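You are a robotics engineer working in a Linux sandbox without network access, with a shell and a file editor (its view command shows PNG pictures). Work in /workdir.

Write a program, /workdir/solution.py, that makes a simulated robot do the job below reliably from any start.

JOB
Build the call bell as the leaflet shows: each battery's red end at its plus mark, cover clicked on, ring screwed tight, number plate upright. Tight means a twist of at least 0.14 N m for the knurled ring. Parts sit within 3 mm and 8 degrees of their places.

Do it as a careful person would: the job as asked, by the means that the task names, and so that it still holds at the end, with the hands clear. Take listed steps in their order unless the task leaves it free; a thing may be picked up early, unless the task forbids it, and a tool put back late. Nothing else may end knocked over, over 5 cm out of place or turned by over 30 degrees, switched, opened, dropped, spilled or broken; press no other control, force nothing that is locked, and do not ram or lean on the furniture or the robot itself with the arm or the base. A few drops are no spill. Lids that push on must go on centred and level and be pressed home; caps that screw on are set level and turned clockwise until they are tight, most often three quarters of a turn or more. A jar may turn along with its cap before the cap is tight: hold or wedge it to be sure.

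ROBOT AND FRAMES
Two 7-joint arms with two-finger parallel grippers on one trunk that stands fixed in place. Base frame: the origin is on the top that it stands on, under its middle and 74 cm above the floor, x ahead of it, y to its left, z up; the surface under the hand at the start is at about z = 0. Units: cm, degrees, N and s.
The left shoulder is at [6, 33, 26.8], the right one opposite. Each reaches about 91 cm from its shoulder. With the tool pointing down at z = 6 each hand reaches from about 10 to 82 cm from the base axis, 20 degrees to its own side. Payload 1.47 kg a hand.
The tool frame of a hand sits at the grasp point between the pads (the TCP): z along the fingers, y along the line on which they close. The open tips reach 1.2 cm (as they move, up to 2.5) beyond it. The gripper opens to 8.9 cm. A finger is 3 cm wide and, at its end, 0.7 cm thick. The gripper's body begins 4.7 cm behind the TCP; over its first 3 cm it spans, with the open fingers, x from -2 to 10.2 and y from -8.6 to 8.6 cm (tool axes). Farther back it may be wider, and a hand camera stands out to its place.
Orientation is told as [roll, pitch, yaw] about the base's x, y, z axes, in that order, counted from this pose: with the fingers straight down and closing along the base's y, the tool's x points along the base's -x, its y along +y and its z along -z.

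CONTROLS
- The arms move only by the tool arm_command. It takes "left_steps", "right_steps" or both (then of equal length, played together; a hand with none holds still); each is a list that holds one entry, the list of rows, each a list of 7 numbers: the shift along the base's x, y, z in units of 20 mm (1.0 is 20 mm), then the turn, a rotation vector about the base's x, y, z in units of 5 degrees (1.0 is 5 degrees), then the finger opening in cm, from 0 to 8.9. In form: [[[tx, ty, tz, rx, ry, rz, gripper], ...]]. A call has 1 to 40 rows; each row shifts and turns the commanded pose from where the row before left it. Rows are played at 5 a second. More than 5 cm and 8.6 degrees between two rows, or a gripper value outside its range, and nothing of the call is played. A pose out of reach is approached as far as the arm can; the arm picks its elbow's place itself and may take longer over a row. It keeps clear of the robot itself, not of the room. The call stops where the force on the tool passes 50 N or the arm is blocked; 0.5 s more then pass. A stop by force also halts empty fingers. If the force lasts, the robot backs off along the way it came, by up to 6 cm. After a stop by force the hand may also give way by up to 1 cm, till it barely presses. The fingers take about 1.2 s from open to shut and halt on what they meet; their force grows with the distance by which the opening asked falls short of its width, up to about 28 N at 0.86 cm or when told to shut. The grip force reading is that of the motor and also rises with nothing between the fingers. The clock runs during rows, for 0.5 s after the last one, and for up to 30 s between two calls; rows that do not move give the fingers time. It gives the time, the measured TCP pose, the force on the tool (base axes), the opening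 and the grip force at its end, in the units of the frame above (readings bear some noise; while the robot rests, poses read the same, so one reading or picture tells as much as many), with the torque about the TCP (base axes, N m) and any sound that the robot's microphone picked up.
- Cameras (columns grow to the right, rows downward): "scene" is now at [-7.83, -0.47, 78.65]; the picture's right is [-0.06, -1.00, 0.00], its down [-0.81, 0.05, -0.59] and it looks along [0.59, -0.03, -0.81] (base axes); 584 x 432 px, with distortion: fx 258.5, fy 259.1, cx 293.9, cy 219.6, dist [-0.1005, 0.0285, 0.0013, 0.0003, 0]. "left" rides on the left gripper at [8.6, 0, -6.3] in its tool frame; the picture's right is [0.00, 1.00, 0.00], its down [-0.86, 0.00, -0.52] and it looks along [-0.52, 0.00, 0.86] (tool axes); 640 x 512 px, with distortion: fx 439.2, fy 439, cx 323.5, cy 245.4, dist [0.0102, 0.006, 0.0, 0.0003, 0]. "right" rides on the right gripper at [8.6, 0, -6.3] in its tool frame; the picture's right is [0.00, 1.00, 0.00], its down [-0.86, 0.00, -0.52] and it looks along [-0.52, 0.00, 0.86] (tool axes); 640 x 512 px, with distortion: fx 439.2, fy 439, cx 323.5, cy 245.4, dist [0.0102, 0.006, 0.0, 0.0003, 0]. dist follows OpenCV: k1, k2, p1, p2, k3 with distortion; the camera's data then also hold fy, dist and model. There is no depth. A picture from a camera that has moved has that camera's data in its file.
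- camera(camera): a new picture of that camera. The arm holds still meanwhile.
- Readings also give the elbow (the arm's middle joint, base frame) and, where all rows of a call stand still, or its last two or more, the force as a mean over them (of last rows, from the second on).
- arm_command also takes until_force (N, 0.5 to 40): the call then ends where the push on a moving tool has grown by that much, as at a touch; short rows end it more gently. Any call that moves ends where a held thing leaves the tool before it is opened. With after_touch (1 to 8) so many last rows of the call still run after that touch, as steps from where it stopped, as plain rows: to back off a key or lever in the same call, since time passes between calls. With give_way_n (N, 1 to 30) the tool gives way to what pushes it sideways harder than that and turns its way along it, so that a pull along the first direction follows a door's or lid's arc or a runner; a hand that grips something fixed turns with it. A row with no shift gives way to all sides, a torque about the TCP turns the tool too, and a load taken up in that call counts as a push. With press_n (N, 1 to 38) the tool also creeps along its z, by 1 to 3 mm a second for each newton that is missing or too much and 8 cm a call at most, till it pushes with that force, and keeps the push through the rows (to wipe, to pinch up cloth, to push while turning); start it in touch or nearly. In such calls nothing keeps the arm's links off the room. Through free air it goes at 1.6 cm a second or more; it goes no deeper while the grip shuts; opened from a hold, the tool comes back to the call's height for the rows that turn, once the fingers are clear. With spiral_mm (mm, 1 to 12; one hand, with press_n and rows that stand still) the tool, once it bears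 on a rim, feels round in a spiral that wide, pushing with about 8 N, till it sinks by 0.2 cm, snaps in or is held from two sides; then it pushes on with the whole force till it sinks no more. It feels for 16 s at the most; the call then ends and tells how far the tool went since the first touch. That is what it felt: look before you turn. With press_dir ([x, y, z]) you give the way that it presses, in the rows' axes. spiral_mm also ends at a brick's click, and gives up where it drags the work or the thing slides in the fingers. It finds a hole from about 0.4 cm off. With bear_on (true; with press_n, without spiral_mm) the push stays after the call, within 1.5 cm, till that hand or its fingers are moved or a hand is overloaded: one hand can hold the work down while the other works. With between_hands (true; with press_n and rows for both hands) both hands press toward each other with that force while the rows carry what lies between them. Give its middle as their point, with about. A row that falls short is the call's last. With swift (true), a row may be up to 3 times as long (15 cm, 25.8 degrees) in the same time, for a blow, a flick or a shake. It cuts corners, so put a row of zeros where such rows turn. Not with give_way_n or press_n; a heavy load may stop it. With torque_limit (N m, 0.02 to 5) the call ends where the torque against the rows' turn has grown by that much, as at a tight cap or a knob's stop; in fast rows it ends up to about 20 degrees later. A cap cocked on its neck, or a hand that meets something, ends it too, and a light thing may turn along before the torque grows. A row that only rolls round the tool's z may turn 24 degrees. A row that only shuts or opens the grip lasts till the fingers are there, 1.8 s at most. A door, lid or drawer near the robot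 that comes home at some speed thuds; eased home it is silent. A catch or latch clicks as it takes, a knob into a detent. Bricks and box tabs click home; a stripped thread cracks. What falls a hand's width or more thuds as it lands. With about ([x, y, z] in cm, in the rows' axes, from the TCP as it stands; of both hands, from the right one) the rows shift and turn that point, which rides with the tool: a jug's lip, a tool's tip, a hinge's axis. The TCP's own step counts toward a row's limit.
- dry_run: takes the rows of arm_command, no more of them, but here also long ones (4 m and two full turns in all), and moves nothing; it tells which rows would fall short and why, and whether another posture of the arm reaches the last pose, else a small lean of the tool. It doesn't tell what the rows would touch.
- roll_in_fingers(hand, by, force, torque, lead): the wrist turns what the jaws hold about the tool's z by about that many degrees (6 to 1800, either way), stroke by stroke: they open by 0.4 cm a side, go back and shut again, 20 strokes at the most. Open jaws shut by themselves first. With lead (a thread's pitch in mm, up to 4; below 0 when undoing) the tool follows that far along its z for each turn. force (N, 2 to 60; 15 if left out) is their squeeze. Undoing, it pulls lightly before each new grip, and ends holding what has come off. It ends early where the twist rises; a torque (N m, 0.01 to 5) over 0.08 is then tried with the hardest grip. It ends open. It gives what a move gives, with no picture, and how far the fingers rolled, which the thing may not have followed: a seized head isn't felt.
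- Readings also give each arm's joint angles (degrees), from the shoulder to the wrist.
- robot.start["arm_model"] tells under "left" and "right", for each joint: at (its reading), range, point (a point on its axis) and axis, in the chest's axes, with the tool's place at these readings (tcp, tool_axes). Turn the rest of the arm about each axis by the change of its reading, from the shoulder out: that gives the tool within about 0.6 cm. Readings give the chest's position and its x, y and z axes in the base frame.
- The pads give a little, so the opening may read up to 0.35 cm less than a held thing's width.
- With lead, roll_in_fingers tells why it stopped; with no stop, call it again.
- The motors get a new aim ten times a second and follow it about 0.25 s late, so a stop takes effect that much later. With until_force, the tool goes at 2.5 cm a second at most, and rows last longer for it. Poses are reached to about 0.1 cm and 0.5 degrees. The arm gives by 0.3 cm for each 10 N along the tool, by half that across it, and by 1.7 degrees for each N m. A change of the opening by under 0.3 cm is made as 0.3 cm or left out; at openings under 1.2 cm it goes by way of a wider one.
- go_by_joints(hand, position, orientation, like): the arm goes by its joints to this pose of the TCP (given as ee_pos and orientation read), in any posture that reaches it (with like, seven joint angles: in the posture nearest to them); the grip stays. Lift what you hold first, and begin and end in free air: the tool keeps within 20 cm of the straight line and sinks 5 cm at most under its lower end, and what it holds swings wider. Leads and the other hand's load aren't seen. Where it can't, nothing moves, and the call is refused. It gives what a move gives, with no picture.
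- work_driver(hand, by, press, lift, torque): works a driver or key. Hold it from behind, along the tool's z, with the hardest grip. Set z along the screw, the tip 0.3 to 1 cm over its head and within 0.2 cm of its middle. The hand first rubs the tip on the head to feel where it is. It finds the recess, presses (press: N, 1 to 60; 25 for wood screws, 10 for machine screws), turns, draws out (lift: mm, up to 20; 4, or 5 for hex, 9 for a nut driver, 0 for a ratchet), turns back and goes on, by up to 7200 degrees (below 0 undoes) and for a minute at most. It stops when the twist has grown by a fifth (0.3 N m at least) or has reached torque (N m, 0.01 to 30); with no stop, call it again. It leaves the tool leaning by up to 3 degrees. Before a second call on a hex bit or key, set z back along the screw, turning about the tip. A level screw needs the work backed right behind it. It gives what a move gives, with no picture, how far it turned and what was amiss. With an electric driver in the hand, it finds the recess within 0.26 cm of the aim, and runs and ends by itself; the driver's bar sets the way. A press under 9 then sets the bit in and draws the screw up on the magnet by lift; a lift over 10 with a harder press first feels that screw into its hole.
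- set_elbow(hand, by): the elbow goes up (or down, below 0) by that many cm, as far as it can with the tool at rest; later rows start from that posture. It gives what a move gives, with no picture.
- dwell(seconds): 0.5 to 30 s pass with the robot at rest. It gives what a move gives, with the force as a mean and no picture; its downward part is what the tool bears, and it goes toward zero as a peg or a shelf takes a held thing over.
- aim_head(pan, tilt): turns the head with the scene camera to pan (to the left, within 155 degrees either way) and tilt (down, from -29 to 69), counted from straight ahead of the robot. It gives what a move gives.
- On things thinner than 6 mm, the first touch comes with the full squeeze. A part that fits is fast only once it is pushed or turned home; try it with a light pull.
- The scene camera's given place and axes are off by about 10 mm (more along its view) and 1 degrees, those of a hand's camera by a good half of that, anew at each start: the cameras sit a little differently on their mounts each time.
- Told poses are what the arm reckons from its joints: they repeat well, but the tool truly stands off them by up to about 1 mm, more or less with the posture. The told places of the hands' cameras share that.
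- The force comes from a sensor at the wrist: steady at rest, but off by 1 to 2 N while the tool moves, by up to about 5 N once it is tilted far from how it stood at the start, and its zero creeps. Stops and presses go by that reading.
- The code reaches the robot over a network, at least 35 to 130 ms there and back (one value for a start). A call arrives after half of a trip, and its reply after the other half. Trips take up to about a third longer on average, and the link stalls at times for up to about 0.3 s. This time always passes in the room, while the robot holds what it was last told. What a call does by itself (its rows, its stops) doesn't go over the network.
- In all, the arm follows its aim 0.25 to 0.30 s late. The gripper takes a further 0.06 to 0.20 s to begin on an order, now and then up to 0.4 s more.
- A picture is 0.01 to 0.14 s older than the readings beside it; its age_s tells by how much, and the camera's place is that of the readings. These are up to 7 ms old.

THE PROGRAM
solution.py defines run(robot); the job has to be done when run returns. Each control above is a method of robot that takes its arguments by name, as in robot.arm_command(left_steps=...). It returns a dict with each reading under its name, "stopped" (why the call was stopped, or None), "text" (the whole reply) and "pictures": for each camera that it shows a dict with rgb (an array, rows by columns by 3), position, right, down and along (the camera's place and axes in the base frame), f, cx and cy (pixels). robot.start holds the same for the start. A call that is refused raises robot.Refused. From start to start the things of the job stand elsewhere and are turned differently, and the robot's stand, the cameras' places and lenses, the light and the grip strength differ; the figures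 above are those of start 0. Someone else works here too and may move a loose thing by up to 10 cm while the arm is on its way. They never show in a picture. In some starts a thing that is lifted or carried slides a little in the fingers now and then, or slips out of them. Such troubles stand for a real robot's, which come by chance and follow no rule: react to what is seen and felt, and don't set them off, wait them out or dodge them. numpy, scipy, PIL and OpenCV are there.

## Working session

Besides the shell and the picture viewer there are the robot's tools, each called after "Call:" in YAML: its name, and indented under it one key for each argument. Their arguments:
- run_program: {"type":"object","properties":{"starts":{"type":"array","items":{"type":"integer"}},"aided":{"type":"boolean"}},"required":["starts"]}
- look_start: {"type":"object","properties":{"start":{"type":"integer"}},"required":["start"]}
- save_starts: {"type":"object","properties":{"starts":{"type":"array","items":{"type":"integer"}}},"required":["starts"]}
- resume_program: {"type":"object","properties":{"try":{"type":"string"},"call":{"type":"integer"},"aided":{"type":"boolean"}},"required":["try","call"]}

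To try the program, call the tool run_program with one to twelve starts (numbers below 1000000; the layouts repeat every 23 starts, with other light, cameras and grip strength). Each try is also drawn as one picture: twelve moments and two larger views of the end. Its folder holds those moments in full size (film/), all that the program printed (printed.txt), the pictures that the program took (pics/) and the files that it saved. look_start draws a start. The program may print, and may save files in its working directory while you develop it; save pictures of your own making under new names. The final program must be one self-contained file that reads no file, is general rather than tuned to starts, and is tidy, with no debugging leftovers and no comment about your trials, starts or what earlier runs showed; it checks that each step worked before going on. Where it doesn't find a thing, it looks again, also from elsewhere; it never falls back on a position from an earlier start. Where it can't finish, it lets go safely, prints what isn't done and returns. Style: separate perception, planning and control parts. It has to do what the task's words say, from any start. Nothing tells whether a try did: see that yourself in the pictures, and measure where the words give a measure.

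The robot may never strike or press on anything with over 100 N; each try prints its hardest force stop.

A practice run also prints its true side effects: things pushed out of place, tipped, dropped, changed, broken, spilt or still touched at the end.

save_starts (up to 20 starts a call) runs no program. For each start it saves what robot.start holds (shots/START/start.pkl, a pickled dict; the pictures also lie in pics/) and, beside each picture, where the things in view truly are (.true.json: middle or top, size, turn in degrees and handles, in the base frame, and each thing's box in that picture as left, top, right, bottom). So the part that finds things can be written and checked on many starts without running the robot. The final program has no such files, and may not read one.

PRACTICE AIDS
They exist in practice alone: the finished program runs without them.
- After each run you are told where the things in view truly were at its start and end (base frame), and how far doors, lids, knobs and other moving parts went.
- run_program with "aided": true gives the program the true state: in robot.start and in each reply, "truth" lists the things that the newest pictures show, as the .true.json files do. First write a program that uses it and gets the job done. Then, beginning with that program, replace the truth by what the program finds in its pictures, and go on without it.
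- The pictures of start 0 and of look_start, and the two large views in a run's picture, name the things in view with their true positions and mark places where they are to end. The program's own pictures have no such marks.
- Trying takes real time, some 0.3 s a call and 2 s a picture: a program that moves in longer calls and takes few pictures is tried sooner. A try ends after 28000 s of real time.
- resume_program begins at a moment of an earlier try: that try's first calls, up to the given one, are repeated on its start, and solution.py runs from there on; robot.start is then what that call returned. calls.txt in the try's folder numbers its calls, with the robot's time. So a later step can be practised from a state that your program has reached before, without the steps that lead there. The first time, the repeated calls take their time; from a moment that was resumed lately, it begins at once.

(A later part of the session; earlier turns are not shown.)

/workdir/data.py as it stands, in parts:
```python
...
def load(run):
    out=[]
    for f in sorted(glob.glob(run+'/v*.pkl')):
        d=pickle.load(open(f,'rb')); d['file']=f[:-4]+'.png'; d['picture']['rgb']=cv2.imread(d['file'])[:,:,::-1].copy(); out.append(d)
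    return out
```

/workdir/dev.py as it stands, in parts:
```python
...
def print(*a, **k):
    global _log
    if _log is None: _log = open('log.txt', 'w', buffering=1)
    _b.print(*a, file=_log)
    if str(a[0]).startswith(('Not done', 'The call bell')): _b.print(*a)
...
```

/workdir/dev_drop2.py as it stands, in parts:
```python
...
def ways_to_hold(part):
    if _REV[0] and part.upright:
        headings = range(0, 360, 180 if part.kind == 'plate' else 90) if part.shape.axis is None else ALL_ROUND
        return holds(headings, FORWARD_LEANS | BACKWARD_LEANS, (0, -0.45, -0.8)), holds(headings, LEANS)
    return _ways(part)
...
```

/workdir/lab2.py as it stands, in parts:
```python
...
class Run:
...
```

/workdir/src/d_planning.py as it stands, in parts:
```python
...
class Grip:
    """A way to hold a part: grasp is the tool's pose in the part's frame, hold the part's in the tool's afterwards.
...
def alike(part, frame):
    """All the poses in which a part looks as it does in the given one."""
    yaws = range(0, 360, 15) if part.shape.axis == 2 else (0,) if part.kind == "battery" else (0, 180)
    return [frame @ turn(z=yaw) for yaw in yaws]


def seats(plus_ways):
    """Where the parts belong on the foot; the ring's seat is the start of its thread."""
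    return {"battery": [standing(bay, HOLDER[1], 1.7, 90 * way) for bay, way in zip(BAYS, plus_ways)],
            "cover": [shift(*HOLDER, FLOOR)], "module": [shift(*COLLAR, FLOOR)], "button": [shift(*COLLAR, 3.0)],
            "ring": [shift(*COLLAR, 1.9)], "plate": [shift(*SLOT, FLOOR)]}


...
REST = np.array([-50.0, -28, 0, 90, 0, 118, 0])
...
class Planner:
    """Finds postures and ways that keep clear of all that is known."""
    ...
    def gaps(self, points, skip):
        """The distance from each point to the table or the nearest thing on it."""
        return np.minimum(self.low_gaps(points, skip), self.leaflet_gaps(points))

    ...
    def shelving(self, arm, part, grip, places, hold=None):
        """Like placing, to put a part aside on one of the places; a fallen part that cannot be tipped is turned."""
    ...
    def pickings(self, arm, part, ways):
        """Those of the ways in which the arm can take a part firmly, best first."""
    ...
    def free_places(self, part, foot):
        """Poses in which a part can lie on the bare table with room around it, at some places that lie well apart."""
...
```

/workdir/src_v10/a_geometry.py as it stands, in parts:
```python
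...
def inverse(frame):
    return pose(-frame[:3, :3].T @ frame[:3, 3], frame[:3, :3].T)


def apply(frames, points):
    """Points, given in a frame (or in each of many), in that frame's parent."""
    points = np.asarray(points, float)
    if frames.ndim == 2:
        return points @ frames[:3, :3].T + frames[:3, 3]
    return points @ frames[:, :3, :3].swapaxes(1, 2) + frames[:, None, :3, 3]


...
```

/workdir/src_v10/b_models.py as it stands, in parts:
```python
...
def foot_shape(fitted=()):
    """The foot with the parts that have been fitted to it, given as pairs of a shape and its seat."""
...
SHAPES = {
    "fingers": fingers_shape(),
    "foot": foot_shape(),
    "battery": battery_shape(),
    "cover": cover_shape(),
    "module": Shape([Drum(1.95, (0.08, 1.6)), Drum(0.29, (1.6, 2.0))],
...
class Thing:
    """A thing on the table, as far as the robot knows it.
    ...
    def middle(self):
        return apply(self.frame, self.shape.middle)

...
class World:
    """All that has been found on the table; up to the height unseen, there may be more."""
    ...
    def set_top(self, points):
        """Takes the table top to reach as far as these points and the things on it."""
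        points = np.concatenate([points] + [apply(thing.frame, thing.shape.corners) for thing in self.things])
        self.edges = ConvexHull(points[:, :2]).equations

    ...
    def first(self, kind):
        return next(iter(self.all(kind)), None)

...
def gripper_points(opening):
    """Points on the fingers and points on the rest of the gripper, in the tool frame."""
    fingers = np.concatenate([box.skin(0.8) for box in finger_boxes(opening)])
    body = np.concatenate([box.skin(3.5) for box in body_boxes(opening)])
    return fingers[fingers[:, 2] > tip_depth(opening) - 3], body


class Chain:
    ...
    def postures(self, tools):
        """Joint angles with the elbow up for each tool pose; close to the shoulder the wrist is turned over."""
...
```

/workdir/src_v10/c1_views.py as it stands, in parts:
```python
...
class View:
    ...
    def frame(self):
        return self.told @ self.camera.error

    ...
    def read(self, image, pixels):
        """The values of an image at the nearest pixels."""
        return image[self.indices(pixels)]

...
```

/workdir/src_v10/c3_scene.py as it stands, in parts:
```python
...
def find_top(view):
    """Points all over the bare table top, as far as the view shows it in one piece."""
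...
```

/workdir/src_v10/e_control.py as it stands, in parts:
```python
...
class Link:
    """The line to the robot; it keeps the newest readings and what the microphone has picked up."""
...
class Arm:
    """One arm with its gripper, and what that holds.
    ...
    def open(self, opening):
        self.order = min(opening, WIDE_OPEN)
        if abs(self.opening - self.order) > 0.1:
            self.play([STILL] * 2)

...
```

```bash
cd /workdir && cat src/g_job.py && cat lab2.py && ls -d runs/041* tries/041* 2>/dev/null; ls
```

```text
# ======================================================================================
# The job: building the bell
# ======================================================================================

STEPS = ("battery", "battery", "cover", "module", "button", "ring", "plate")
ON_SEAT = {"battery": (0.4, 1.1, 16), "cover": (0.3, 1.0, 8), "module": (0.22, 0.2, 6), "button": (0.27, 0.2, 15),
           "ring": (0.25, 0.3, 5), "plate": (0.3, 0.4, 5)}
TIGHT_RING = shift(*COLLAR, 1.5)
TIGHT_TWIST, TWIST_LIMIT = 0.17, 0.24  # N m


class Builder:
    """Fits the parts one after the other, and checks each."""

    def __init__(self, robot):
        self.link, self.world = Link(robot), World()
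        self.planner = Planner(self.world, [Arm(self.link, "left"), Arm(self.link, "right")])
        self.mover = Mover(self.planner)
        self.scout = Scout(self.link, self.mover)
        self.foot = self.scout.foot
        self.seats, self.todo, self.restaged = {}, list(STEPS), set()

    def build(self):
        self.seats = seats(self.scout.survey())
        while self.todo:
            part = self.world.first(self.todo[0])
            if part is None:
                raise Trouble(f"no {self.todo[0]} was found")
            self.scout.mount(part, self.fit(part))
            self.todo.pop(0)

    def fit(self, part):
        """Brings a part to its seat and makes it fast there, over again where that fails; returns the seat."""
        failures = 0
        for _ in range(24):
            arm = self.mover.active
            try:
                if arm.load is None:
                    if failures % 3 == 2:
                        self.scout.check_boards()
                    self.scout.locate(part, self.seats[part.kind])
                    seat = self.seat_under(part)
                    if seat is not None and not self.jammed(part, failures):
                        return self.fasten(part, seat)
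                    arm, failures, self.link.heard = self.pick(part), 0, ""
                if failures >= (1 if arm.slid else 2):
                    self.renew_grip(arm)
                elif not self.put(arm):
                    self.set_aside(arm)
                failures = 0
            except Lost:
                raise
            except Trouble as trouble:
                print(f"{part.kind}: {trouble}")
                failures += 1
        raise Trouble(f"the {part.kind} could not be fitted")

    def goals(self, part):
        """The poses in which a part may go in; the plate, printed on both faces, keeps its front unless it fell."""
        goals = [goal for seat in self.seats[part.kind] for goal in alike(part, self.foot.frame @ seat)]
        return goals[:1] if part.kind == "plate" and part.upright else goals

    def seat_under(self, part):
        """The seat in which the part sits, or on which it only needs to be pressed home; else None."""
        for seat in self.seats[part.kind]:
            side, height, angle = misfit(part, self.foot.frame @ seat)
            print("   misfit %.2f %.2f %.1f" % (side, height, angle))  # DEV
            if all(np.array([side, height, angle]) < ON_SEAT[part.kind]) and height > -0.6:
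                return seat
        return None

    @staticmethod
    def jammed(part, failures):
        """Whether to take a battery out of its bay again: if it is cocked, or if pressing has failed."""
        return part.kind == "battery" and (failures + (angle_between(part.up, UP) > 10)) % 2 == 1

    def regrip_cost(self, part):
        """What it counts to put a part down for a better grip, of which there is little hope a second time."""
        return 20 if part in self.restaged or part.kind == "plate" else 6

    def pick(self, part):
        """Takes a part with the arm and the grip that suit it best; returns the arm."""
        places = self.planner.free_places(part, self.foot)
        plans = self.planner.transfers(self.mover.by_turns(), part, self.goals(part), places, self.regrip_cost(part))
        print("plans", [(p.arm.hand, round(p.cost, 1), p.grip.cost) for p in plans[:4]])  # DEV
        for _, arm, grip, joints in plans[:6]:
            try:
                self.scout.prepare(arm)
                arm.open(grip.wide)
                self.mover.travel(arm, [joints])
                break
            except NoWay:
                continue
        else:
            raise Trouble("there is no way to get hold of it")
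        self.scout.check_part(arm, part)
        grasp = part.frame @ grip.grasp
        above = pose(PICK_LIFT * part.up) @ grasp
        try:
            arm.settle(above)
            if arm.feel(grasp, 1.5, 5) > 0.25:
                raise Trouble("the fingers met something on the way down")
            arm.open(0.0)
            if not arm.holds(grip.width):
                raise Trouble("the fingers did not close on it")
        except Trouble:
            arm.shunned.append(joints)
            arm.open(grip.wide)
            arm.line(above, 6)
            raise
        offset = apply(inverse(arm.tool), grasp[:3, 3]) * (1, 0, 1)
        arm.load, arm.grip, arm.hold = part, grip, pose(offset) @ grip.hold
        self.scout.note_load(arm)
        arm.line(shift(z=HANDLING[part.kind].sag) @ above, 5)
        return arm

    def put(self, arm):
        """Brings the load to its seat; tells whether its grip would do for that."""
        part = arm.load
        cost, goal, joints = self.planner.placing(arm, part, arm.grip, self.goals(part), arm.hold)
        print("   placing %.1f" % cost)  # DEV
        if arm.grip.by_ends or cost > self.regrip_cost(part) + 1:
            return False
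        seat, entry = inverse(self.foot.frame) @ goal, HANDLING[part.kind].entry
        self.mover.travel(arm, [joints])
        for height in (entry + 0.5, entry + 0.3):
            self.scout.check_foot(arm, self.scout.check_load(arm))
            goal = self.foot.frame @ seat @ inverse(arm.hold)
            self.lower(arm, goal, height)
        self.insert(arm, goal)
        self.let_go(arm)
        return True

    @staticmethod
    def lower(arm, goal, height):
        """Centres the tool over its goal and lets it down to that height above it; comes up again if that fails."""
        hover = HANDLING[arm.load.kind].hover
        try:
            arm.settle(pose(goal[:3, 3] * (1, 1, 0) + UP * max(arm.tool[2, 3], goal[2, 3] + height), goal[:3, :3]))
            arm.settle(shift(z=height) @ goal)
        except Trouble:
            arm.slid = True
            arm.rise(max(goal[2, 3] + hover - arm.tool[2, 3], 1.0))
            raise

    def insert(self, arm, goal):
        """Lowers the load into its seat, feeling for the way in where it catches."""
        handling = HANDLING[arm.load.kind]
        height = arm.feel(shift(z=-1.0) @ goal) - 1.0
        print("   first touch %.2f" % height)  # DEV
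        if height > 0.2:
            height = arm.wiggle_in(handling.push) - goal[2, 3]
            print("   after spiral %.2f" % height)  # DEV
        if not -0.45 < height < handling.enough:
            arm.line(shift(z=handling.hover) @ goal, 5)
            raise Trouble("it did not go into its seat")

    def let_go(self, arm):
        part = arm.unload()
        arm.open(arm.grip.loose)
        arm.rise(part.heights.max() - apply(arm.tool, fingertip_points(arm.grip.loose))[:, 2].min() + 2.0)

    def rest_load(self, arm):
        """Lowers the load onto a free place; returns the tool pose in which it was to touch down."""
        part, places = arm.load, self.planner.free_places(arm.load, self.foot)
        for hold in (arm.hold, arm.hold, arm.hold, arm.grip.hold):
            cost, goal, joints = self.planner.shelving(arm, part, arm.grip, places, hold)
            with suppress(NoWay):
                self.mover.travel(arm, [joints] if cost < np.inf else [])
                break
        else:
            raise Trouble("there is no free place for it")
        self.restaged.add(part)
        goal = goal @ inverse(hold)
        if arm.feel(shift(z=1.5) @ goal, 2.5) < 0.2:
            arm.feel(shift(z=-1.5) @ goal, 0.8)
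        return goal

    def set_aside(self, arm):
        self.rest_load(arm)
        self.let_go(arm)

    def renew_grip(self, arm):
        """Puts the load down, to be taken anew; an upright plate, held by its faces, only settles in the fingers."""
        part, goal = arm.load, self.rest_load(arm)
        if arm.grip.width > 1 or not part.upright:
            return self.let_go(arm)
        arm.unload()
        arm.open(1.25)
        arm.feel(goal, 2.5)
        arm.open(0.0)
        arm.load, arm.hold = part, inverse(arm.tool) @ standing(*part.frame[:2, 3], 0, yaw_of(part.frame))
        self.scout.note_load(arm, 0.8)
        arm.rise(PICK_LIFT + HANDLING[part.kind].sag)

    def set_down(self, arm):
        """Puts the load down on whatever is right below it."""
        arm.feel(shift(z=-arm.load.heights.min() - 0.6) @ arm.tool, 2.0)
        self.let_go(arm)

    def fasten(self, part, seat):
        """Does what a part needs once it is on its seat; returns the seat in which it ends."""
        if part.kind == "ring":
            self.tighten(part)
            return TIGHT_RING
        if part.kind in ("battery", "cover"):
            self.press_home(part, seat)
        self.seats[part.kind] = [other for other in self.seats[part.kind] if other is not seat]
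        return seat

    def press_home(self, part, seat):
        """Presses on the middle of a part with the shut fingertips, and checks by feel and sight that it is down."""
        arm = self.mover.active
        top = apply(self.foot.frame @ seat, part.shape.top * UP)
        presses = self.planner.presses(arm, top, [part])
        arm.open(0.0)
        tool = presses[self.mover.travel(arm, [joints for _, joints in presses])][0]
        arm.settle(shift(z=1.5) @ tool)
        arm.feel(shift(z=-0.3) @ tool)
        arm.press(30)
        if part.kind == "cover" and "snap" not in self.link.heard:
            arm.press(40)
        felt = arm.tool[2, 3] - tool[2, 3]
        print("   pressed %.2f" % felt, self.link.heard)  # DEV
        arm.line(shift(z=3) @ tool, 4)
        arm.open(5.0)
        self.scout.locate(part, [])
        side, seen, angle = misfit(part, self.foot.frame @ seat)
        print("   misfit %.2f %.2f %.1f" % (side, seen, angle))  # DEV
        if side > ON_SEAT[part.kind][0] or (felt + seen) / 2 > 0.2 or angle > 6:
            raise Trouble("it is not home yet")

    def tighten(self, ring):
        """Screws the ring down, stroke by stroke, till it stands a firm twist or has twice stopped the hand."""
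        grip = Grip(ring)
        opening, turned, at_limit = grip.width + 0.75, 0, False
        for _ in range(14):
            ring.frame = self.foot.frame @ shift(*COLLAR, max(1.9 - 0.4 * turned / 800, 1.7))
            plans = [(*self.planner.stroke(arm, ring, grip, opening), arm) for arm in self.mover.by_turns()]
            angle, tool, joints, arm = max(plans, key=lambda plan: plan[0] + 120 * (plan[3] is self.mover.active))
            if angle < 45:
                raise Trouble("no hand has room to turn it")
            self.scout.prepare(arm)
            arm.open(opening)
            grasp = inverse(self.foot.frame) @ tool
            self.mover.travel(arm, [joints])
            self.scout.check_foot(arm, self.scout.snap(arm))
            tool = self.foot.frame @ grasp
            arm.settle(shift(z=2.0) @ tool)
            try:
                if arm.feel(tool, 1.5, 5) > 0.3:
                    raise Trouble("the fingers met something on the way down")
                arm.open(0.0)
                if not arm.holds(grip.width):
                    raise Trouble("the fingers did not close on it")
                twist = arm.screw(angle, TWIST_LIMIT)
            finally:
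                arm.open(opening)
                arm.rise(4.0)
            turned += angle
            print("   stroke", angle, turned, "twist %.2f" % (twist or 0))  # DEV
            if twist is not None:
                if twist > TIGHT_TWIST or at_limit:
                    return
                at_limit = True
        raise Trouble("it does not get tight")

    def finish(self):
        """Lets go of what is still held and takes the hands clear."""
        arm = self.mover.active
        for step in (self.set_aside, self.set_down):
            with suppress(Trouble):
                if arm.load is not None:
                    step(arm)
        with suppress(Trouble):
            self.mover.park()


def run(robot):
    builder = Builder(robot)
    try:
        builder.build()
        print("The call bell is built.")
    except Exception as trouble:
        print(f"Not done: {', '.join(builder.todo)} ({trouble})")
    builder.finish()
import glob,pickle,re,sys,time,os
_src=''.join(l for f in sorted(glob.glob('src/*.py')) for l in open(f) if not l.rstrip().endswith('# DEV'))
exec(compile(_src,'ALL','exec')); open('ALL','w').write(_src)
np.set_printoptions(precision=2,suppress=True,linewidth=200)
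def tool_of(l,h): return pose(l[h+'_ee_pos'],Rotation.from_euler('xyz',l[h+'_orientation'],degrees=True).as_matrix())@turn(y=180)
class Run:
    def __init__(s,run):
        s.d='runs/'+run if not run.startswith('runs') else run; s.cams={}
        st=pickle.load(open(s.d+'/start.pkl','rb')); s.st=st; s.ch={h:Chain(st,h) for h in('left','right')}
    def view(s,n):
        d=pickle.load(open(s.d+'/v%03d.pkl'%n,'rb')); f=s.d+'/v%03d.png'%n; d['picture']['rgb']=cv2.imread(f)[:,:,::-1]
        c=d['camera']; l=d['last']; ch=s.ch
        s.cams.setdefault(c,Camera(None if c=='scene' else inverse(tool_of(l,c))@told_pose(d['picture'])))
        v=View(s.cams[c],d['picture'],l.get(c+'_grip_width'),[m.corners() for m in MAST if c!="scene"]+[b for h in ch for b in ch[h].bodies(np.array(l[h+'_joint angles']))[:1 if h==c else None]])
        v.name=c; v.file=f; v.last=l; return v
    def first(s,cal=False):
        o=s.view(1); o.camera.table=table_colour([o]); V=[s.view(n) for n in range(2,6)]
        if cal: calibrate(V[0].camera,V)
        else: V[0].camera.table=table_colour(V)
        return o,V
def draw(view,things,others=(),gamma=.7):
    im=(255*(cv2.imread(view.file)/255.)**gamma).astype(np.uint8)
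    for t in things:
        P,_=outline(t,view,[o for o in others if o is not t])
        for u in view.project(apply(t.frame,P)) if len(P) else (): cv2.circle(im,tuple(int(x*16) for x in u),20,(255,255,0),-1,cv2.LINE_AA,4)
    return im
def mont(ims,c,size,out='m1.png'):
    ims=[cv2.resize(i,size,interpolation=cv2.INTER_AREA) for i in ims]; ims+=[ims[0]*0]*(-len(ims)%c)
    cv2.imwrite(out,np.vstack([np.hstack(ims[i:i+c]) for i in range(0,len(ims),c)]))
runs/041_start143
runs/041_start161
runs/041_start177
runs/041_start190
runs/041_start191
runs/041_start202
ALL
__pycache__
an1.py
an2.py
an3.py
build.sh
bundle.py
cal.pkl
collect.py
colours.pkl
data.py
dev.py
dev_drop.py
dev_drop2.py
dev_plain.py
e1.py
e10.py
e11.py
e12.py
e13.py
e14.py
e15.py
e16.py
e17.py
e18.py
e19.py
e2.py
e20.py
e21.py
e22.py
e23.py
e3.py
e30.py
e31.py
e32.py
e33.py
e34.py
e35.py
e4.py
e40.py
e41.py
e42.py
e43.py
e44.py
e45.py
e46.py
e47.py
e5.py
e50.py
e51.py
e6.py
e60.py
e61.py
e62.py
e63.py
e64.py
e65.py
e66.py
e67.py
e68.py
e69.py
e7.py
e70.py
e71.py
e72.py
e73.py
e8.py
e9.py
ed.py
edges0.pkl
edges1.pkl
final.sh
kin0.py
lab.py
lab2.py
lg.py
lint.py
m1.png
m2.png
mont.py
o1.txt
o2.txt
p1.py
pics
runs
s1.txt
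s2.txt
sc.py
shots
show.py
sim.py
solution.py
src
src_v1
src_v10
src_v2
src_v3
src_v4
src_v5
src_v6
src_v7
src_v8
src_v9
st.py
start0
t.py
t2.py
t3.py
t4.py
t5.py
t6.py
t7.py
t8.py
t9.py
tab.py
tb.py
tp.py
tr.py
v
x1.py
xlib.py
```

```bash
cd /workdir && cat src/e_control.py src/f_scout.py
```

```text
# ======================================================================================
# Control
# ======================================================================================

STILL, CLOCKWISE = np.zeros(6), np.array([0.0, 0, 0, 0, 0, -1])
ROW_UNITS, MOST_ROWS = np.array([2, 2, 2, 5, 5, 5]), 40
GIVE = 0.05  # cm by which the arm yields to each newton
DOWNWARD = [0.0, 0.0, -1.0]


class Link:
    """The line to the robot; it keeps the newest readings and what the microphone has picked up."""

    def __init__(self, robot):
        self.robot, self.readings = robot, robot.start
        self.heard = ""

    def call(self, name, **arguments):
        try:
            reply = getattr(self.robot, name)(**arguments)
        except self.robot.Refused as refusal:
            raise NoWay(f"{name} was refused: {refusal}") from None
        if "left_ee_pos" in reply:
            self.readings = reply
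        self.heard += " ".join(line for line in reply["text"].splitlines() if line.startswith("heard"))
        return reply


class Arm:
    """One arm with its gripper, and what that holds.

    It remembers postures: those it has passed, those it was refused, and those it shuns since they led to nothing.
    """

    FLIP = turn(y=180)

    def __init__(self, link, hand):
        self.link, self.hand = link, hand
        self.chain = Chain(link.robot.start, hand)
        self.rest, self.trail, self.refused, self.shunned = self.joints, [], [], []
        self.order = WIDE_OPEN
        self.load = self.grip = self.hold = None
        self.slid = False

    def read(self, name):
        return np.array(self.link.readings[f"{self.hand}_{name}"], float)

    @property
    def tool(self):
        axes = Rotation.from_euler("xyz", self.read("orientation"), degrees=True).as_matrix()
        return pose(self.read("ee_pos"), axes) @ self.FLIP

    @property
    def joints(self):
        return self.read("joint angles")

    @property
    def opening(self):
        return float(self.read("grip_width"))

    def holds(self, width, excess=0.35):
        """Whether the fingers have halted on something of that width."""
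        return max(width - 0.65, 0.12) < self.opening < width + excess

    def unload(self):
        """Gives up the load, and returns it."""
        part, self.load = self.load, None
        part.imprint, part.leads = None, []
        return part

    def track_load(self):
        """Keeps the load's pose with the tool's, and notices when it has gone."""
        if self.load is not None:
            self.load.frame = self.tool @ self.hold
            if not self.holds(self.grip.width, np.inf):
                part = self.unload()
                part.frame, part.astray = standing(*part.middle[:2], 0, yaw_of(part.frame)), True
                raise Trouble(f"the {part.kind} slipped out of the fingers")

    def play(self, steps, **options):
        """Plays rows of shifts and turns; tells why they were stopped, or None."""
        rows = [[*step, float(self.order)] for step in (np.array(steps, float) / ROW_UNITS).tolist()]
        for first in range(0, len(rows), MOST_ROWS):
            options[f"{self.hand}_steps"] = [rows[first:first + MOST_ROWS]]
            stopped = self.link.call("arm_command", **options)["stopped"]
            self.track_load()
            if stopped:
                return stopped
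        return None

    def line(self, goal, speed=10.0, **options):
        """Moves the tool straight to the goal at about speed cm a second."""
        offset, spin = difference(goal, self.tool)
        count = int(np.ceil(max(np.linalg.norm(offset) * 5 / speed, np.linalg.norm(spin) / 5, 1)))
        return self.play([np.r_[offset, spin] / count] * count + [STILL], **options)

    def rise(self, height, speed=6.0):
        return self.line(shift(z=height) @ self.tool, speed)

    def settle(self, goal):
        """Moves to the goal in free air and corrects what is left."""
        for _ in range(3):
            offset, spin = difference(goal, self.tool)
            if np.linalg.norm(offset * (1, 1, 0.4)) < 0.06 and np.linalg.norm(spin) < 0.6:
                break
            if self.line(goal, 3.0, until_force=12):
                raise Trouble(f"the {self.hand} hand met something on its way")
        offset, spin = difference(goal, self.tool)
        if np.linalg.norm(offset) > 0.3 or np.linalg.norm(spin) > 3:
            raise NoWay(f"the {self.hand} arm fell short")

    def feel(self, goal, speed=0.6, force=4.5):
        """Moves slowly towards the goal till something is touched; tells how far above the goal the tool ends."""
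        self.line(goal, speed, until_force=force)
        return self.tool[2, 3] - goal[2, 3]

    def press(self, force):
        """Pushes down ever harder, up to that force."""
        self.line(shift(z=-1.5 * GIVE * force - 0.9) @ self.tool, 0.5, until_force=force)

    def screw(self, angle, limit):
        """Turns clockwise with a light push; if the twist comes to the limit, nips up and tells the last twist."""
        idle = self.read("moment")[2]
        if not self.play([6 * CLOCKWISE] * (angle // 6), press_n=9, torque_limit=limit):
            return None
        for _ in range(3):
            if self.read("moment")[2] - idle < 1.2 * limit:
                self.play([0.6 * CLOCKWISE] * 2 + [STILL] * 2)
        return self.read("moment")[2] - idle

    def wiggle_in(self, force):
        """Feels round for the way in, pushes down with that force and eases off; tells how low the tool came."""
        idle = self.read("ft_force")[2]
        self.play([STILL] * 10, press_n=force, press_dir=DOWNWARD, spiral_mm=2.5)
        height = self.tool[2, 3]
        self.play([np.r_[GIVE * np.clip(self.read("ft_force")[2] - idle - 2, 0, 50) * UP, 0, 0, 0] / 2] * 2)
        return height

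    def open(self, opening):
        self.order = min(opening, WIDE_OPEN)
        if abs(self.opening - self.order) > 0.1:
            self.play([STILL] * 2)

    def go(self, joints):
        """Goes to a posture by the joints, in ever shorter legs where that is refused; notes where it cannot go."""
        tool = self.chain.forward(joints)[0][0]
        angles = Rotation.from_matrix((tool @ self.FLIP)[:3, :3]).as_euler("xyz", degrees=True)
        try:
            stopped = self.link.call("go_by_joints", hand=self.hand, position=tool[:3, 3].tolist(),
                                     orientation=angles.tolist(), like=joints.tolist())["stopped"]
        except NoWay:
            if np.linalg.norm((joints - self.joints) * SWAY) < 36:
                self.refused.append(joints)
                raise
            self.go((self.joints + joints) / 2)
            return self.go(joints)
        self.trail.append(self.joints)
        self.track_load()
        if stopped or np.linalg.norm(self.tool[:3, 3] - tool[:3, 3]) > 1.5:
            self.refused.append(joints)
            raise NoWay(f"the {self.hand} arm did not get there")


class Mover:
    """Takes one arm at a time through free air; the other one waits at its rest."""

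    def __init__(self, planner):
        self.planner, self.arms = planner, planner.arms
        self.active = self.arms[0]

    def clear_view(self):
        """Lifts both hands and takes them to rests at the sides."""
        for arm in self.arms:
            arm.rise(max(0.0, 38 - arm.tool[2, 3]), 12)
            arm.rest = arm.joints
        for arm in reversed(self.arms):
            self.follow(arm, [REST])
            arm.rest, arm.refused = arm.joints, []

    def follow(self, arm, postures):
        """Goes to the first of the postures to which there is a clear way; tells which one that was."""
        for index, joints in enumerate(postures[:6]):
            for _ in range(4):
                stops = self.planner.route(arm, joints)
                if stops is None:
                    break
                with suppress(NoWay):
                    for stop in stops:
                        arm.go(stop)
                    return index
            arm.shunned.append(joints)
        raise NoWay(f"there is no clear way for the {arm.hand} arm")

    def park(self):
        if np.abs(self.active.joints - self.active.rest).max() > 10:
            self.follow(self.active, [self.active.rest])

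    def travel(self, arm, postures):
        if arm is not self.active and len(postures):
            self.park()
            self.active = arm
        return self.follow(arm, postures)

    def by_turns(self):
        """The arms, the working one first."""
        return sorted(self.arms, key=lambda arm: arm is not self.active)


# ======================================================================================
# The job: looking around
# ======================================================================================

STATIONS = [(0, 38, 36), (0, 24, 8), (0, 46, 10), (0, 68, 10),
            (1, 26, -20), (0, 12, 14), (0, 62, 34), (0, 84, 8), (0, -10, 22),
            (1, 48, -32), (1, 76, -18), (1, 12, -12), (1, -10, -22)]
CLOSE, WIDE = (20, 27, 36), (38, 48)
BY_ONE_VIEW = (0.2, 0.2, 0.02, 0.08, 0.08, 1), (6, 4, 2, 1.5)
KIT = {"battery": 2, "cover": 1, "module": 1, "button": 1, "ring": 1, "plate": 1}


class Scout:
    """Takes the pictures that perception needs, and keeps the world up to date."""

    def __init__(self, link, mover):
        self.link, self.mover, self.planner, self.arms = link, mover, mover.planner, mover.arms
        self.world = self.planner.world
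        pictures = link.robot.start["pictures"]
        self.cameras = {arm: Camera(inverse(arm.tool) @ told_pose(pictures[arm.hand])) for arm in self.arms}
        self.foot, self.fitted = Thing("foot"), []

    def robot_bodies(self, looking=None):
        """What of the robot may be in the picture of the arm that is looking, or of the head."""
        bodies = [solid.corners() for solid in MAST if looking]
        for arm in self.arms:
            bodies += arm.chain.bodies(arm.joints)[:1 if arm is looking else None]
        return bodies

    def snap(self, arm):
        picture = self.link.call("camera", camera=arm.hand)["pictures"][arm.hand]
        return View(self.cameras[arm], picture, arm.opening, self.robot_bodies(arm))

    def look_at(self, arm, target, distances, earlier=(), **options):
        eyes = [view.eye for view in earlier]
        self.mover.travel(arm, self.planner.viewpoints(arm, target, distances, eyes, **options))
        if arm.load is None and arm.opening < 1:
            arm.open(4.0)
        return self.snap(arm)

    def overview(self):
        """A picture from the head."""
        self.link.call("aim_head", pan=10, tilt=60)
        picture = self.link.call("camera", camera="scene")["pictures"]["scene"]
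        view = View(Camera(), picture, robot_bodies=self.robot_bodies())
        view.camera.table = table_colour([view])
        return view

    def tour(self, stations, earlier=()):
        """Wide views from those of the stations that can be reached; a camera's first ones also calibrate it."""
        views = []
        for index, x, y in stations:
            try:
                views.append(self.look_at(self.arms[index], np.array([x, y, 0.0]), [52], earlier, tilts=(0, 10, 20)))
            except NoWay:
                continue
        for camera in {view.camera for view in views if not view.camera.calibrated}:
            calibrate(camera, [view for view in views if view.camera is camera])
        return views

    def survey(self):
        """Finds the whole kit and what stands around it; returns the ways to the plus marks."""
        self.mover.clear_view()
        overview = self.overview()
        top = np.r_[find_top(overview), [arm.chain.shoulder for arm in self.arms]]
        self.world.set_top(top)
        views, stations = self.tour(STATIONS[:4]), STATIONS[4:]
        while True:
            leaflets = list(filter(None, [find_leaflet(views + [overview])]))
            feet = search_for(self.foot, views, leaflets)
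            if leaflets and feet or not stations:
                break
            views += self.tour([stations.pop(0)])
        if not feet:
            raise Lost("the foot is nowhere to be seen")
        self.foot.frame = feet[0].frame
        fit_edges(self.foot, views, leaflets, ON_TABLE)
        for leaflet in leaflets:
            leaflet.frame = Search(leaflet, views, []).refine(leaflet.frame, (1.2, 1.2, 0, 0, 0, 2)).frame
        self.world.things, self.world.unseen = leaflets + [self.foot], 8.0
        while not self.take_stock(views) and stations:
            views += self.tour([stations.pop(0)])
        self.world.unseen = 0.0
        self.world.set_top(top)
        return self.read_marks()

    def take_stock(self, views):
        """Finds the boards, the parts and the cloth afresh; tells whether nothing is missing."""
        things = self.world.things = self.world.all("leaflet", "foot")
        things += find_boards(views, things)
        for kind, count in list(KIT.items())[:-1]:
            things += search_for(Thing(kind), views, things)[:count]
        for board in self.world.all("parts board"):
            things += filter(None, [find_plate(board, views, self.world.besides(board))])
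        for board in self.world.all("battery board"):
            face_cradles(board, views, self.world.besides(board))
        self.world.cloth = find_cloth(views, things)
        print("stock", [(t.kind, t.middle.round(1).tolist(), round(yaw_of(t.frame)), round(t.score, 2)) for t in things])  # DEV
        return all(len(self.world.all(kind)) == count for kind, count in KIT.items())

    def read_marks(self):
        """Looks at the foot from close by till its pose and plus marks are clear; returns the ways to the marks."""
        seen = []
        for _ in range(4):
            arm, views = self.two_views(self.foot.middle, seen)
            if self.refit(self.foot, views):
                seen += views
                ways = find_plus_marks(self.foot, seen)
                if ways:
                    return ways
            else:
                self.find_foot(arm, views[-1])
                seen = []
        raise Trouble("the plus marks cannot be made out")

    def prepare(self, arm):
        """Makes sure that the arm's camera is calibrated."""
        stations = [station for station in STATIONS if self.arms[station[0]] is arm]
        while not self.cameras[arm].calibrated:
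            if not stations:
                raise NoWay(f"the {arm.hand} camera could not be calibrated")
            self.tour([stations.pop(0)])

    def find_again(self, thing, arm, views):
        """Searches for a thing that has moved: in these views, then around its last place, then everywhere.

        The more often a lead has been followed, the more convincing it has to be.
        """
        def tries():
            yield views
            wide = []
            for distance in (38, 48):
                if self.planner.viewpoints(arm, thing.middle, [distance]):
                    wide.append(self.look_at(arm, thing.middle, [distance], wide))
                    yield wide
            for stations in 2 * [STATIONS[:4], STATIONS[5:9], STATIONS[4:5] + STATIONS[9:]]:
                latest = self.tour([each for each in stations if arm.load is None or self.arms[each[0]] is arm], wide)
                wide = wide + latest
                yield latest

        for group in filter(None, tries()):
            print("again", thing.kind, len(group))  # DEV
            for find in self.finds(thing, group):
                print("   find", find.middle, round(find.score, 2))  # DEV
                followed = sum(np.linalg.norm(find.middle - lead) < 3 for lead in thing.leads)
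                if find.score > CONVINCING + 0.06 * followed:
                    thing.frame, thing.leads = find.frame, thing.leads + [find.middle]
                    return
        raise Lost(f"the {thing.kind} is nowhere to be seen")

    def finds(self, thing, views):
        """Where the views show a thing: on the table or a board, on the foot, or in the plate's stand."""
        world, foot = self.world, self.foot
        yield from search_for(thing, views, world.besides(thing), lambda places: world.overhang(places) < 3)
        if thing is not foot:
            others = world.besides(thing, foot) + self.mounted()
            yield from search_for(thing, views, others, lambda places: foot.distance(places) < 1.0, FOOT_LEVELS)
        for board in world.all("parts board") if thing.kind == "plate" else ():
            yield from filter(None, [find_plate(board, views, world.besides(board, thing))])

    def two_views(self, target, earlier=(), distances=CLOSE):
        """Views of a spot from two sides, by the working arm if it can; returns the arm and the views."""
        for arm in self.mover.by_turns():
            if self.planner.viewpoints(arm, target, distances):
                with suppress(NoWay):
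                    self.prepare(arm)
                    first = self.look_at(arm, target, distances, earlier)
                    return arm, [first, self.look_at(arm, target, distances, [*earlier, first])]
        raise NoWay("no hand can get a look at it")

    def locate(self, part, seats):
        """Finds exactly how a part lies, which may be in one of these seats on the foot, and the things beside it."""
        doubtful = []
        for enough in np.linspace(0.57, 0.47, 6):
            expected, (arm, views) = part.frame, self.two_views(part.middle, doubtful)
            if self.foot.distance(part.middle) < 3.5 and not self.refit(self.foot, views):
                self.find_foot(arm, views[-1])
            twins = [other for other in self.mounted() if other.kind == part.kind]
            scores = pin_down(part, views, self.world.besides(part) + twins, [self.foot.frame @ seat for seat in seats])
            print("locate", part.kind, part.middle, "yaw %.1f tilt %.1f" % (yaw_of(part.frame), angle_between(part.frame[:3, 2], UP)), scores)  # DEV
            if scores.min() > 0.33 and scores.mean() > enough:
                for board in self.world.all("battery board", "parts board"):
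                    if board.distance(part.middle) < 3.5 and self.refit(board, views) and board.shape.studs:
                        face_cradles(board, views, self.world.besides(board))
                        print("   board", board.middle, yaw_of(board.frame))  # DEV
                return
            part.frame, part.astray = expected, True
            doubtful = views if scores.max() > 0.5 and not doubtful else []
            if not doubtful:
                self.find_again(part, arm, views[-1:])
        raise Trouble(f"the {part.kind} cannot be made out clearly")

    def refit(self, thing, views, *limits):
        return keep_track(thing, views, self.world.besides(thing), *limits)

    def check_boards(self):
        """Looks whether the boards still lie where they were, and notes it if not."""
        for board in self.world.all("battery board", "parts board"):
            with suppress(NoWay):
                views = self.two_views(board.middle, distances=WIDE)[1]
                others = self.world.besides(board)
                finds = search_for(board, views, others, lambda places: board.distance(places) < 8)
                print("boards", board.kind, Search(board, views, others).score(board), [(t.middle, t.score) for t in finds])  # DEV
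                if finds and finds[0].score > Search(board, views, others).score(board) + 0.1:
                    board.frame = finds[0].frame
                self.refit(board, views)

    def find_foot(self, arm, view):
        """Finds the foot after it has been moved."""
        for _ in range(3):
            self.find_again(self.foot, arm, [view])
            view = self.look_at(arm, self.foot.middle, [26, 34])
            if self.refit(self.foot, [view], *BY_ONE_VIEW):
                return
        raise Trouble("the foot cannot be made out clearly")

    def check_foot(self, arm, view):
        """Corrects the foot's pose by a view from above it, or finds it again and gives up the present move."""
        if not self.refit(self.foot, [view], *BY_ONE_VIEW):
            self.find_foot(arm, view)
            raise Trouble("the foot has been moved")

    def check_part(self, arm, part):
        """Corrects a part's pose by a view from right above it."""
        view, seen = self.snap(arm), part.at(part.frame)
        share = fit_edges(seen, [view], self.world.besides(part), (0.15, 0.15, 0.01, 0.3, 0.3, 2), (6, 4, 2, 1.5))[0]
        print("   check", part.kind, "%.2f" % share, np.r_[difference(seen.frame, part.frame)])  # DEV
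        if share < 0.33 or np.linalg.norm(seen.middle - part.middle) > 0.45:
            part.astray = True
            raise Trouble(f"the {part.kind} is no longer where it was")
        part.frame = seen.frame

    def note_load(self, arm, doubt=0.12):
        """Notes how a part sits in the fingers while it rests on its support."""
        view = self.snap(arm)
        arm.load.frame = view.tool @ arm.hold
        take_imprint(arm.load, view, self.world.besides(arm.load), doubt)
        arm.hold, arm.slid = inverse(view.tool) @ arm.load.frame, False

    def check_load(self, arm):
        """Finds how the load sits in the fingers now, but for the plate, which shows its edge; returns the view."""
        view = self.snap(arm)
        arm.load.frame = view.tool @ arm.hold
        if arm.load.kind != "plate":
            arm.slid |= fit_load(arm.load, view)
            arm.hold = inverse(view.tool) @ arm.load.frame
        return view

    def mount(self, part, seat):
        """Notes that a part now belongs to the foot."""
        self.world.things.remove(part)
        self.fitted.append((part.kind, seat))
        self.foot.shape = foot_shape([(SHAPES[kind], frame) for kind, frame in self.fitted])

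    def mounted(self):
        """The parts that belong to the foot."""
        return [Thing(kind, self.foot.frame @ seat) for kind, seat in self.fitted]
```

```bash
cd /workdir && cat > e74.py <<'EOF'
exec(open('lab2.py').read())
class Fake:
    def __init__(s,st): s.start=st
r=Run('041_start202'); d=pickle.load(open(sorted(glob.glob(r.d+'/state*.pkl'))[-1],'rb'))
link=Link(Fake(r.st)); arms=[Arm(link,h) for h in('left','right')]; link.readings=d['last']
for a in arms: a.rest=REST
w=World(); w.unseen=0; T=w.things=[Thing(k,fr) for k,fr in d['things']]; foot=w.first('foot'); S=seats([1,-1])
print([(t.kind,t.middle.round(1)) for t in T])
o,V=r.first(); w.set_top(np.r_[find_top(o),[a.chain.shoulder for a in arms]])
foot.shape=foot_shape([(SHAPES[k],x) for k in S for x in S[k] if k in('battery','cover','module')]); p=w.first('button'); P=Planner(w,arms)
print(p.frame, p.lie, p.upright, inverse(foot.frame)@p.frame)
goals=alike(p,foot.frame@S['button'][0]); places=P.free_places(p,foot)
if __name__=='__main__':
  for ways in ways_to_hold(p):
    print(len(ways), sum(Grip(p,*x).firm for x in ways))
    for a in arms:
        pk=P.pickings(a,p,ways); print(a.hand,len(pk),[(round(x.cost,1),round(P.shelving(a,p,x.grip,places)[0],1)) for x in pk[:6]])
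    for x in ways:
        g=Grip(p,*x)
        if g.firm:
            tool=p.frame@g.grasp; fing,body=gripper_points(g.wide)
            print(np.round(x,1),g.width,'near %.2f'%P.gaps(apply(tool,fing),[p]).min(),'body %.2f'%P.gaps(apply(tool,body),[p]).min(),[bool(a.chain.postures(tool[None])[1][0]) for a in arms])
EOF
python e74.py 2>&1 | tail -70; grep -n "button" src/b_models.py
```

```text
[('leaflet', array([48.3,  1.9, 13.2])), ('foot', array([28. , 22.6,  1.3])), ('battery board', array([13.1,  7.6,  0.5])), ('parts board', array([44.5, 34.5,  1. ])), ('button', array([24.3, 29.9,  1.7])), ('ring', array([48.4, 38.8,  2.1])), ('plate', array([40. , 16.1,  2.9]))]
[[ 0.24  0.49  0.84 23.68]
 [ 0.14 -0.87  0.47 29.51]
 [ 0.96 -0.   -0.28  1.93]
 [ 0.    0.    0.    1.  ]] [[-0.28  0.   -0.96  0.71]
 [ 0.    1.    0.    0.  ]
 [ 0.96  0.   -0.28  1.93]
 [ 0.    0.    0.    1.  ]] False [[ 0.27 -0.11  0.96  0.54]
 [-0.03 -0.99 -0.1   8.12]
 [ 0.96 -0.   -0.28  1.93]
 [ 0.    0.    0.    1.  ]]
48 11
left 0 []
right 0 []
[ 0. 46. -0.  0.  0.  0.] 4.0 near -0.44 body 0.01 [True, False]
[ 0. 55. -0.  0.  0.  0.] 4.0 near -0.39 body -0.12 [True, False]
[180. -27.   0.   0.   0.   1.] 4.0 near -0.40 body 0.14 [True, False]
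[180.  -27.    0.    0.    0.6   2.2] 4.0 near -0.37 body 0.23 [True, False]
[180.  -27.    0.4   0.    0.    1.9] 4.0 near -0.41 body 0.09 [True, False]
[180.  -27.    0.4   0.    0.6   3.1] 4.0 near -0.41 body 0.21 [True, False]
[180.  -27.    0.8   0.    0.    2.6] 4.0 near -0.41 body 0.05 [True, False]
[180. -34.   0.   0.   0.   1.] 4.0 near -0.40 body 0.11 [True, False]
[180.  -34.    0.    0.    0.6   2.2] 4.0 near -0.36 body 0.11 [True, False]
[180.  -34.    0.4   0.    0.    1.9] 4.0 near -0.45 body 0.06 [True, False]
[180.  -34.    0.8   0.    0.    2.6] 4.0 near -0.47 body 0.02 [True, False]
48 30
left 0 []
right 0 []
[0. 0. 0. 0. 0. 0.] 4.0 near -0.32 body 0.23 [True, True]
[0.  0.  0.  0.  0.6 1.2] 4.0 near -0.47 body 0.76 [False, True]
[ 0.  12.   0.   0.   0.   0.7] 4.0 near -0.33 body 0.16 [True, True]
[ 0.  12.   0.   0.   0.6  1.9] 4.0 near -0.42 body 0.61 [True, True]
[  0.  -12.    0.    0.    0.    1.2] 4.0 near -0.44 body 0.80 [True, True]
[  0.  -12.    0.    0.    0.6   2.4] 4.0 near -0.31 body 1.21 [True, True]
[ 0.  24.   0.   0.   0.   1.6] 4.0 near -0.39 body 0.15 [True, False]
[ 0.  24.   0.   0.   0.6  2.8] 4.0 near -0.37 body 0.32 [True, False]
[  0.  -24.    0.    0.    0.    2.6] 4.0 near -0.41 body 1.05 [True, True]
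[  0.  -24.    0.    0.    0.6   3.8] 4.0 near -0.32 body 1.42 [True, True]
[ 0.  35.   0.   0.   0.   2.8] 4.0 near -0.40 body 0.11 [True, False]
[ 0.  35.   0.   0.   0.6  4. ] 4.0 near -0.36 body 0.11 [True, False]
[ 0. 46.  0.  0.  0.  4.] 4.0 near -0.44 body 0.01 [True, False]
[ 0.  55.   0.   0.   0.   5.5] 4.0 near -0.39 body -0.12 [True, False]
[180.   0.   0.   0.   0.   0.] 4.0 near -0.32 body 0.23 [True, True]
[180.    0.    0.    0.    0.6   1.2] 4.0 near -0.47 body 0.76 [False, True]
[180.   12.    0.    0.    0.    0.7] 4.0 near -0.44 body 0.80 [True, True]
[180.   12.    0.    0.    0.6   1.9] 4.0 near -0.31 body 1.21 [True, True]
[180.  -12.    0.    0.    0.    1.2] 4.0 near -0.33 body 0.16 [True, True]
[180.  -12.    0.    0.    0.6   2.4] 4.0 near -0.42 body 0.61 [True, True]
[180.   24.    0.    0.    0.    1.6] 4.0 near -0.41 body 1.05 [True, True]
[180.   24.    0.    0.    0.6   2.8] 4.0 near -0.32 body 1.42 [True, True]
[180.  -24.    0.    0.    0.    2.6] 4.0 near -0.39 body 0.15 [True, False]
[180.  -24.    0.    0.    0.6   3.8] 4.0 near -0.37 body 0.32 [True, False]
[180.   35.    0.    0.    0.    2.8] 4.0 near -0.38 body 0.80 [True, True]
[180.   35.    0.    0.    0.6   4. ] 4.0 near -0.33 body 1.26 [True, True]
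[180.  46.   0.   0.   0.   4.] 4.0 near -0.36 body 0.60 [True, True]
[180.   46.    0.    0.    0.6   5.2] 4.0 near -0.32 body 0.84 [True, True]
[180.   55.    0.    0.    0.    5.5] 4.0 near -0.34 body 0.57 [True, True]
[180.   55.    0.    0.    0.6   6.7] 4.0 near -0.30 body 0.58 [True, True]
135:    "button": Shape([Drum(1.96, (0.03, 0.18)), Drum(1.56, (0.18, 1.44))],
149:PARTS = ("battery", "cover", "module", "button", "ring", "plate")
```

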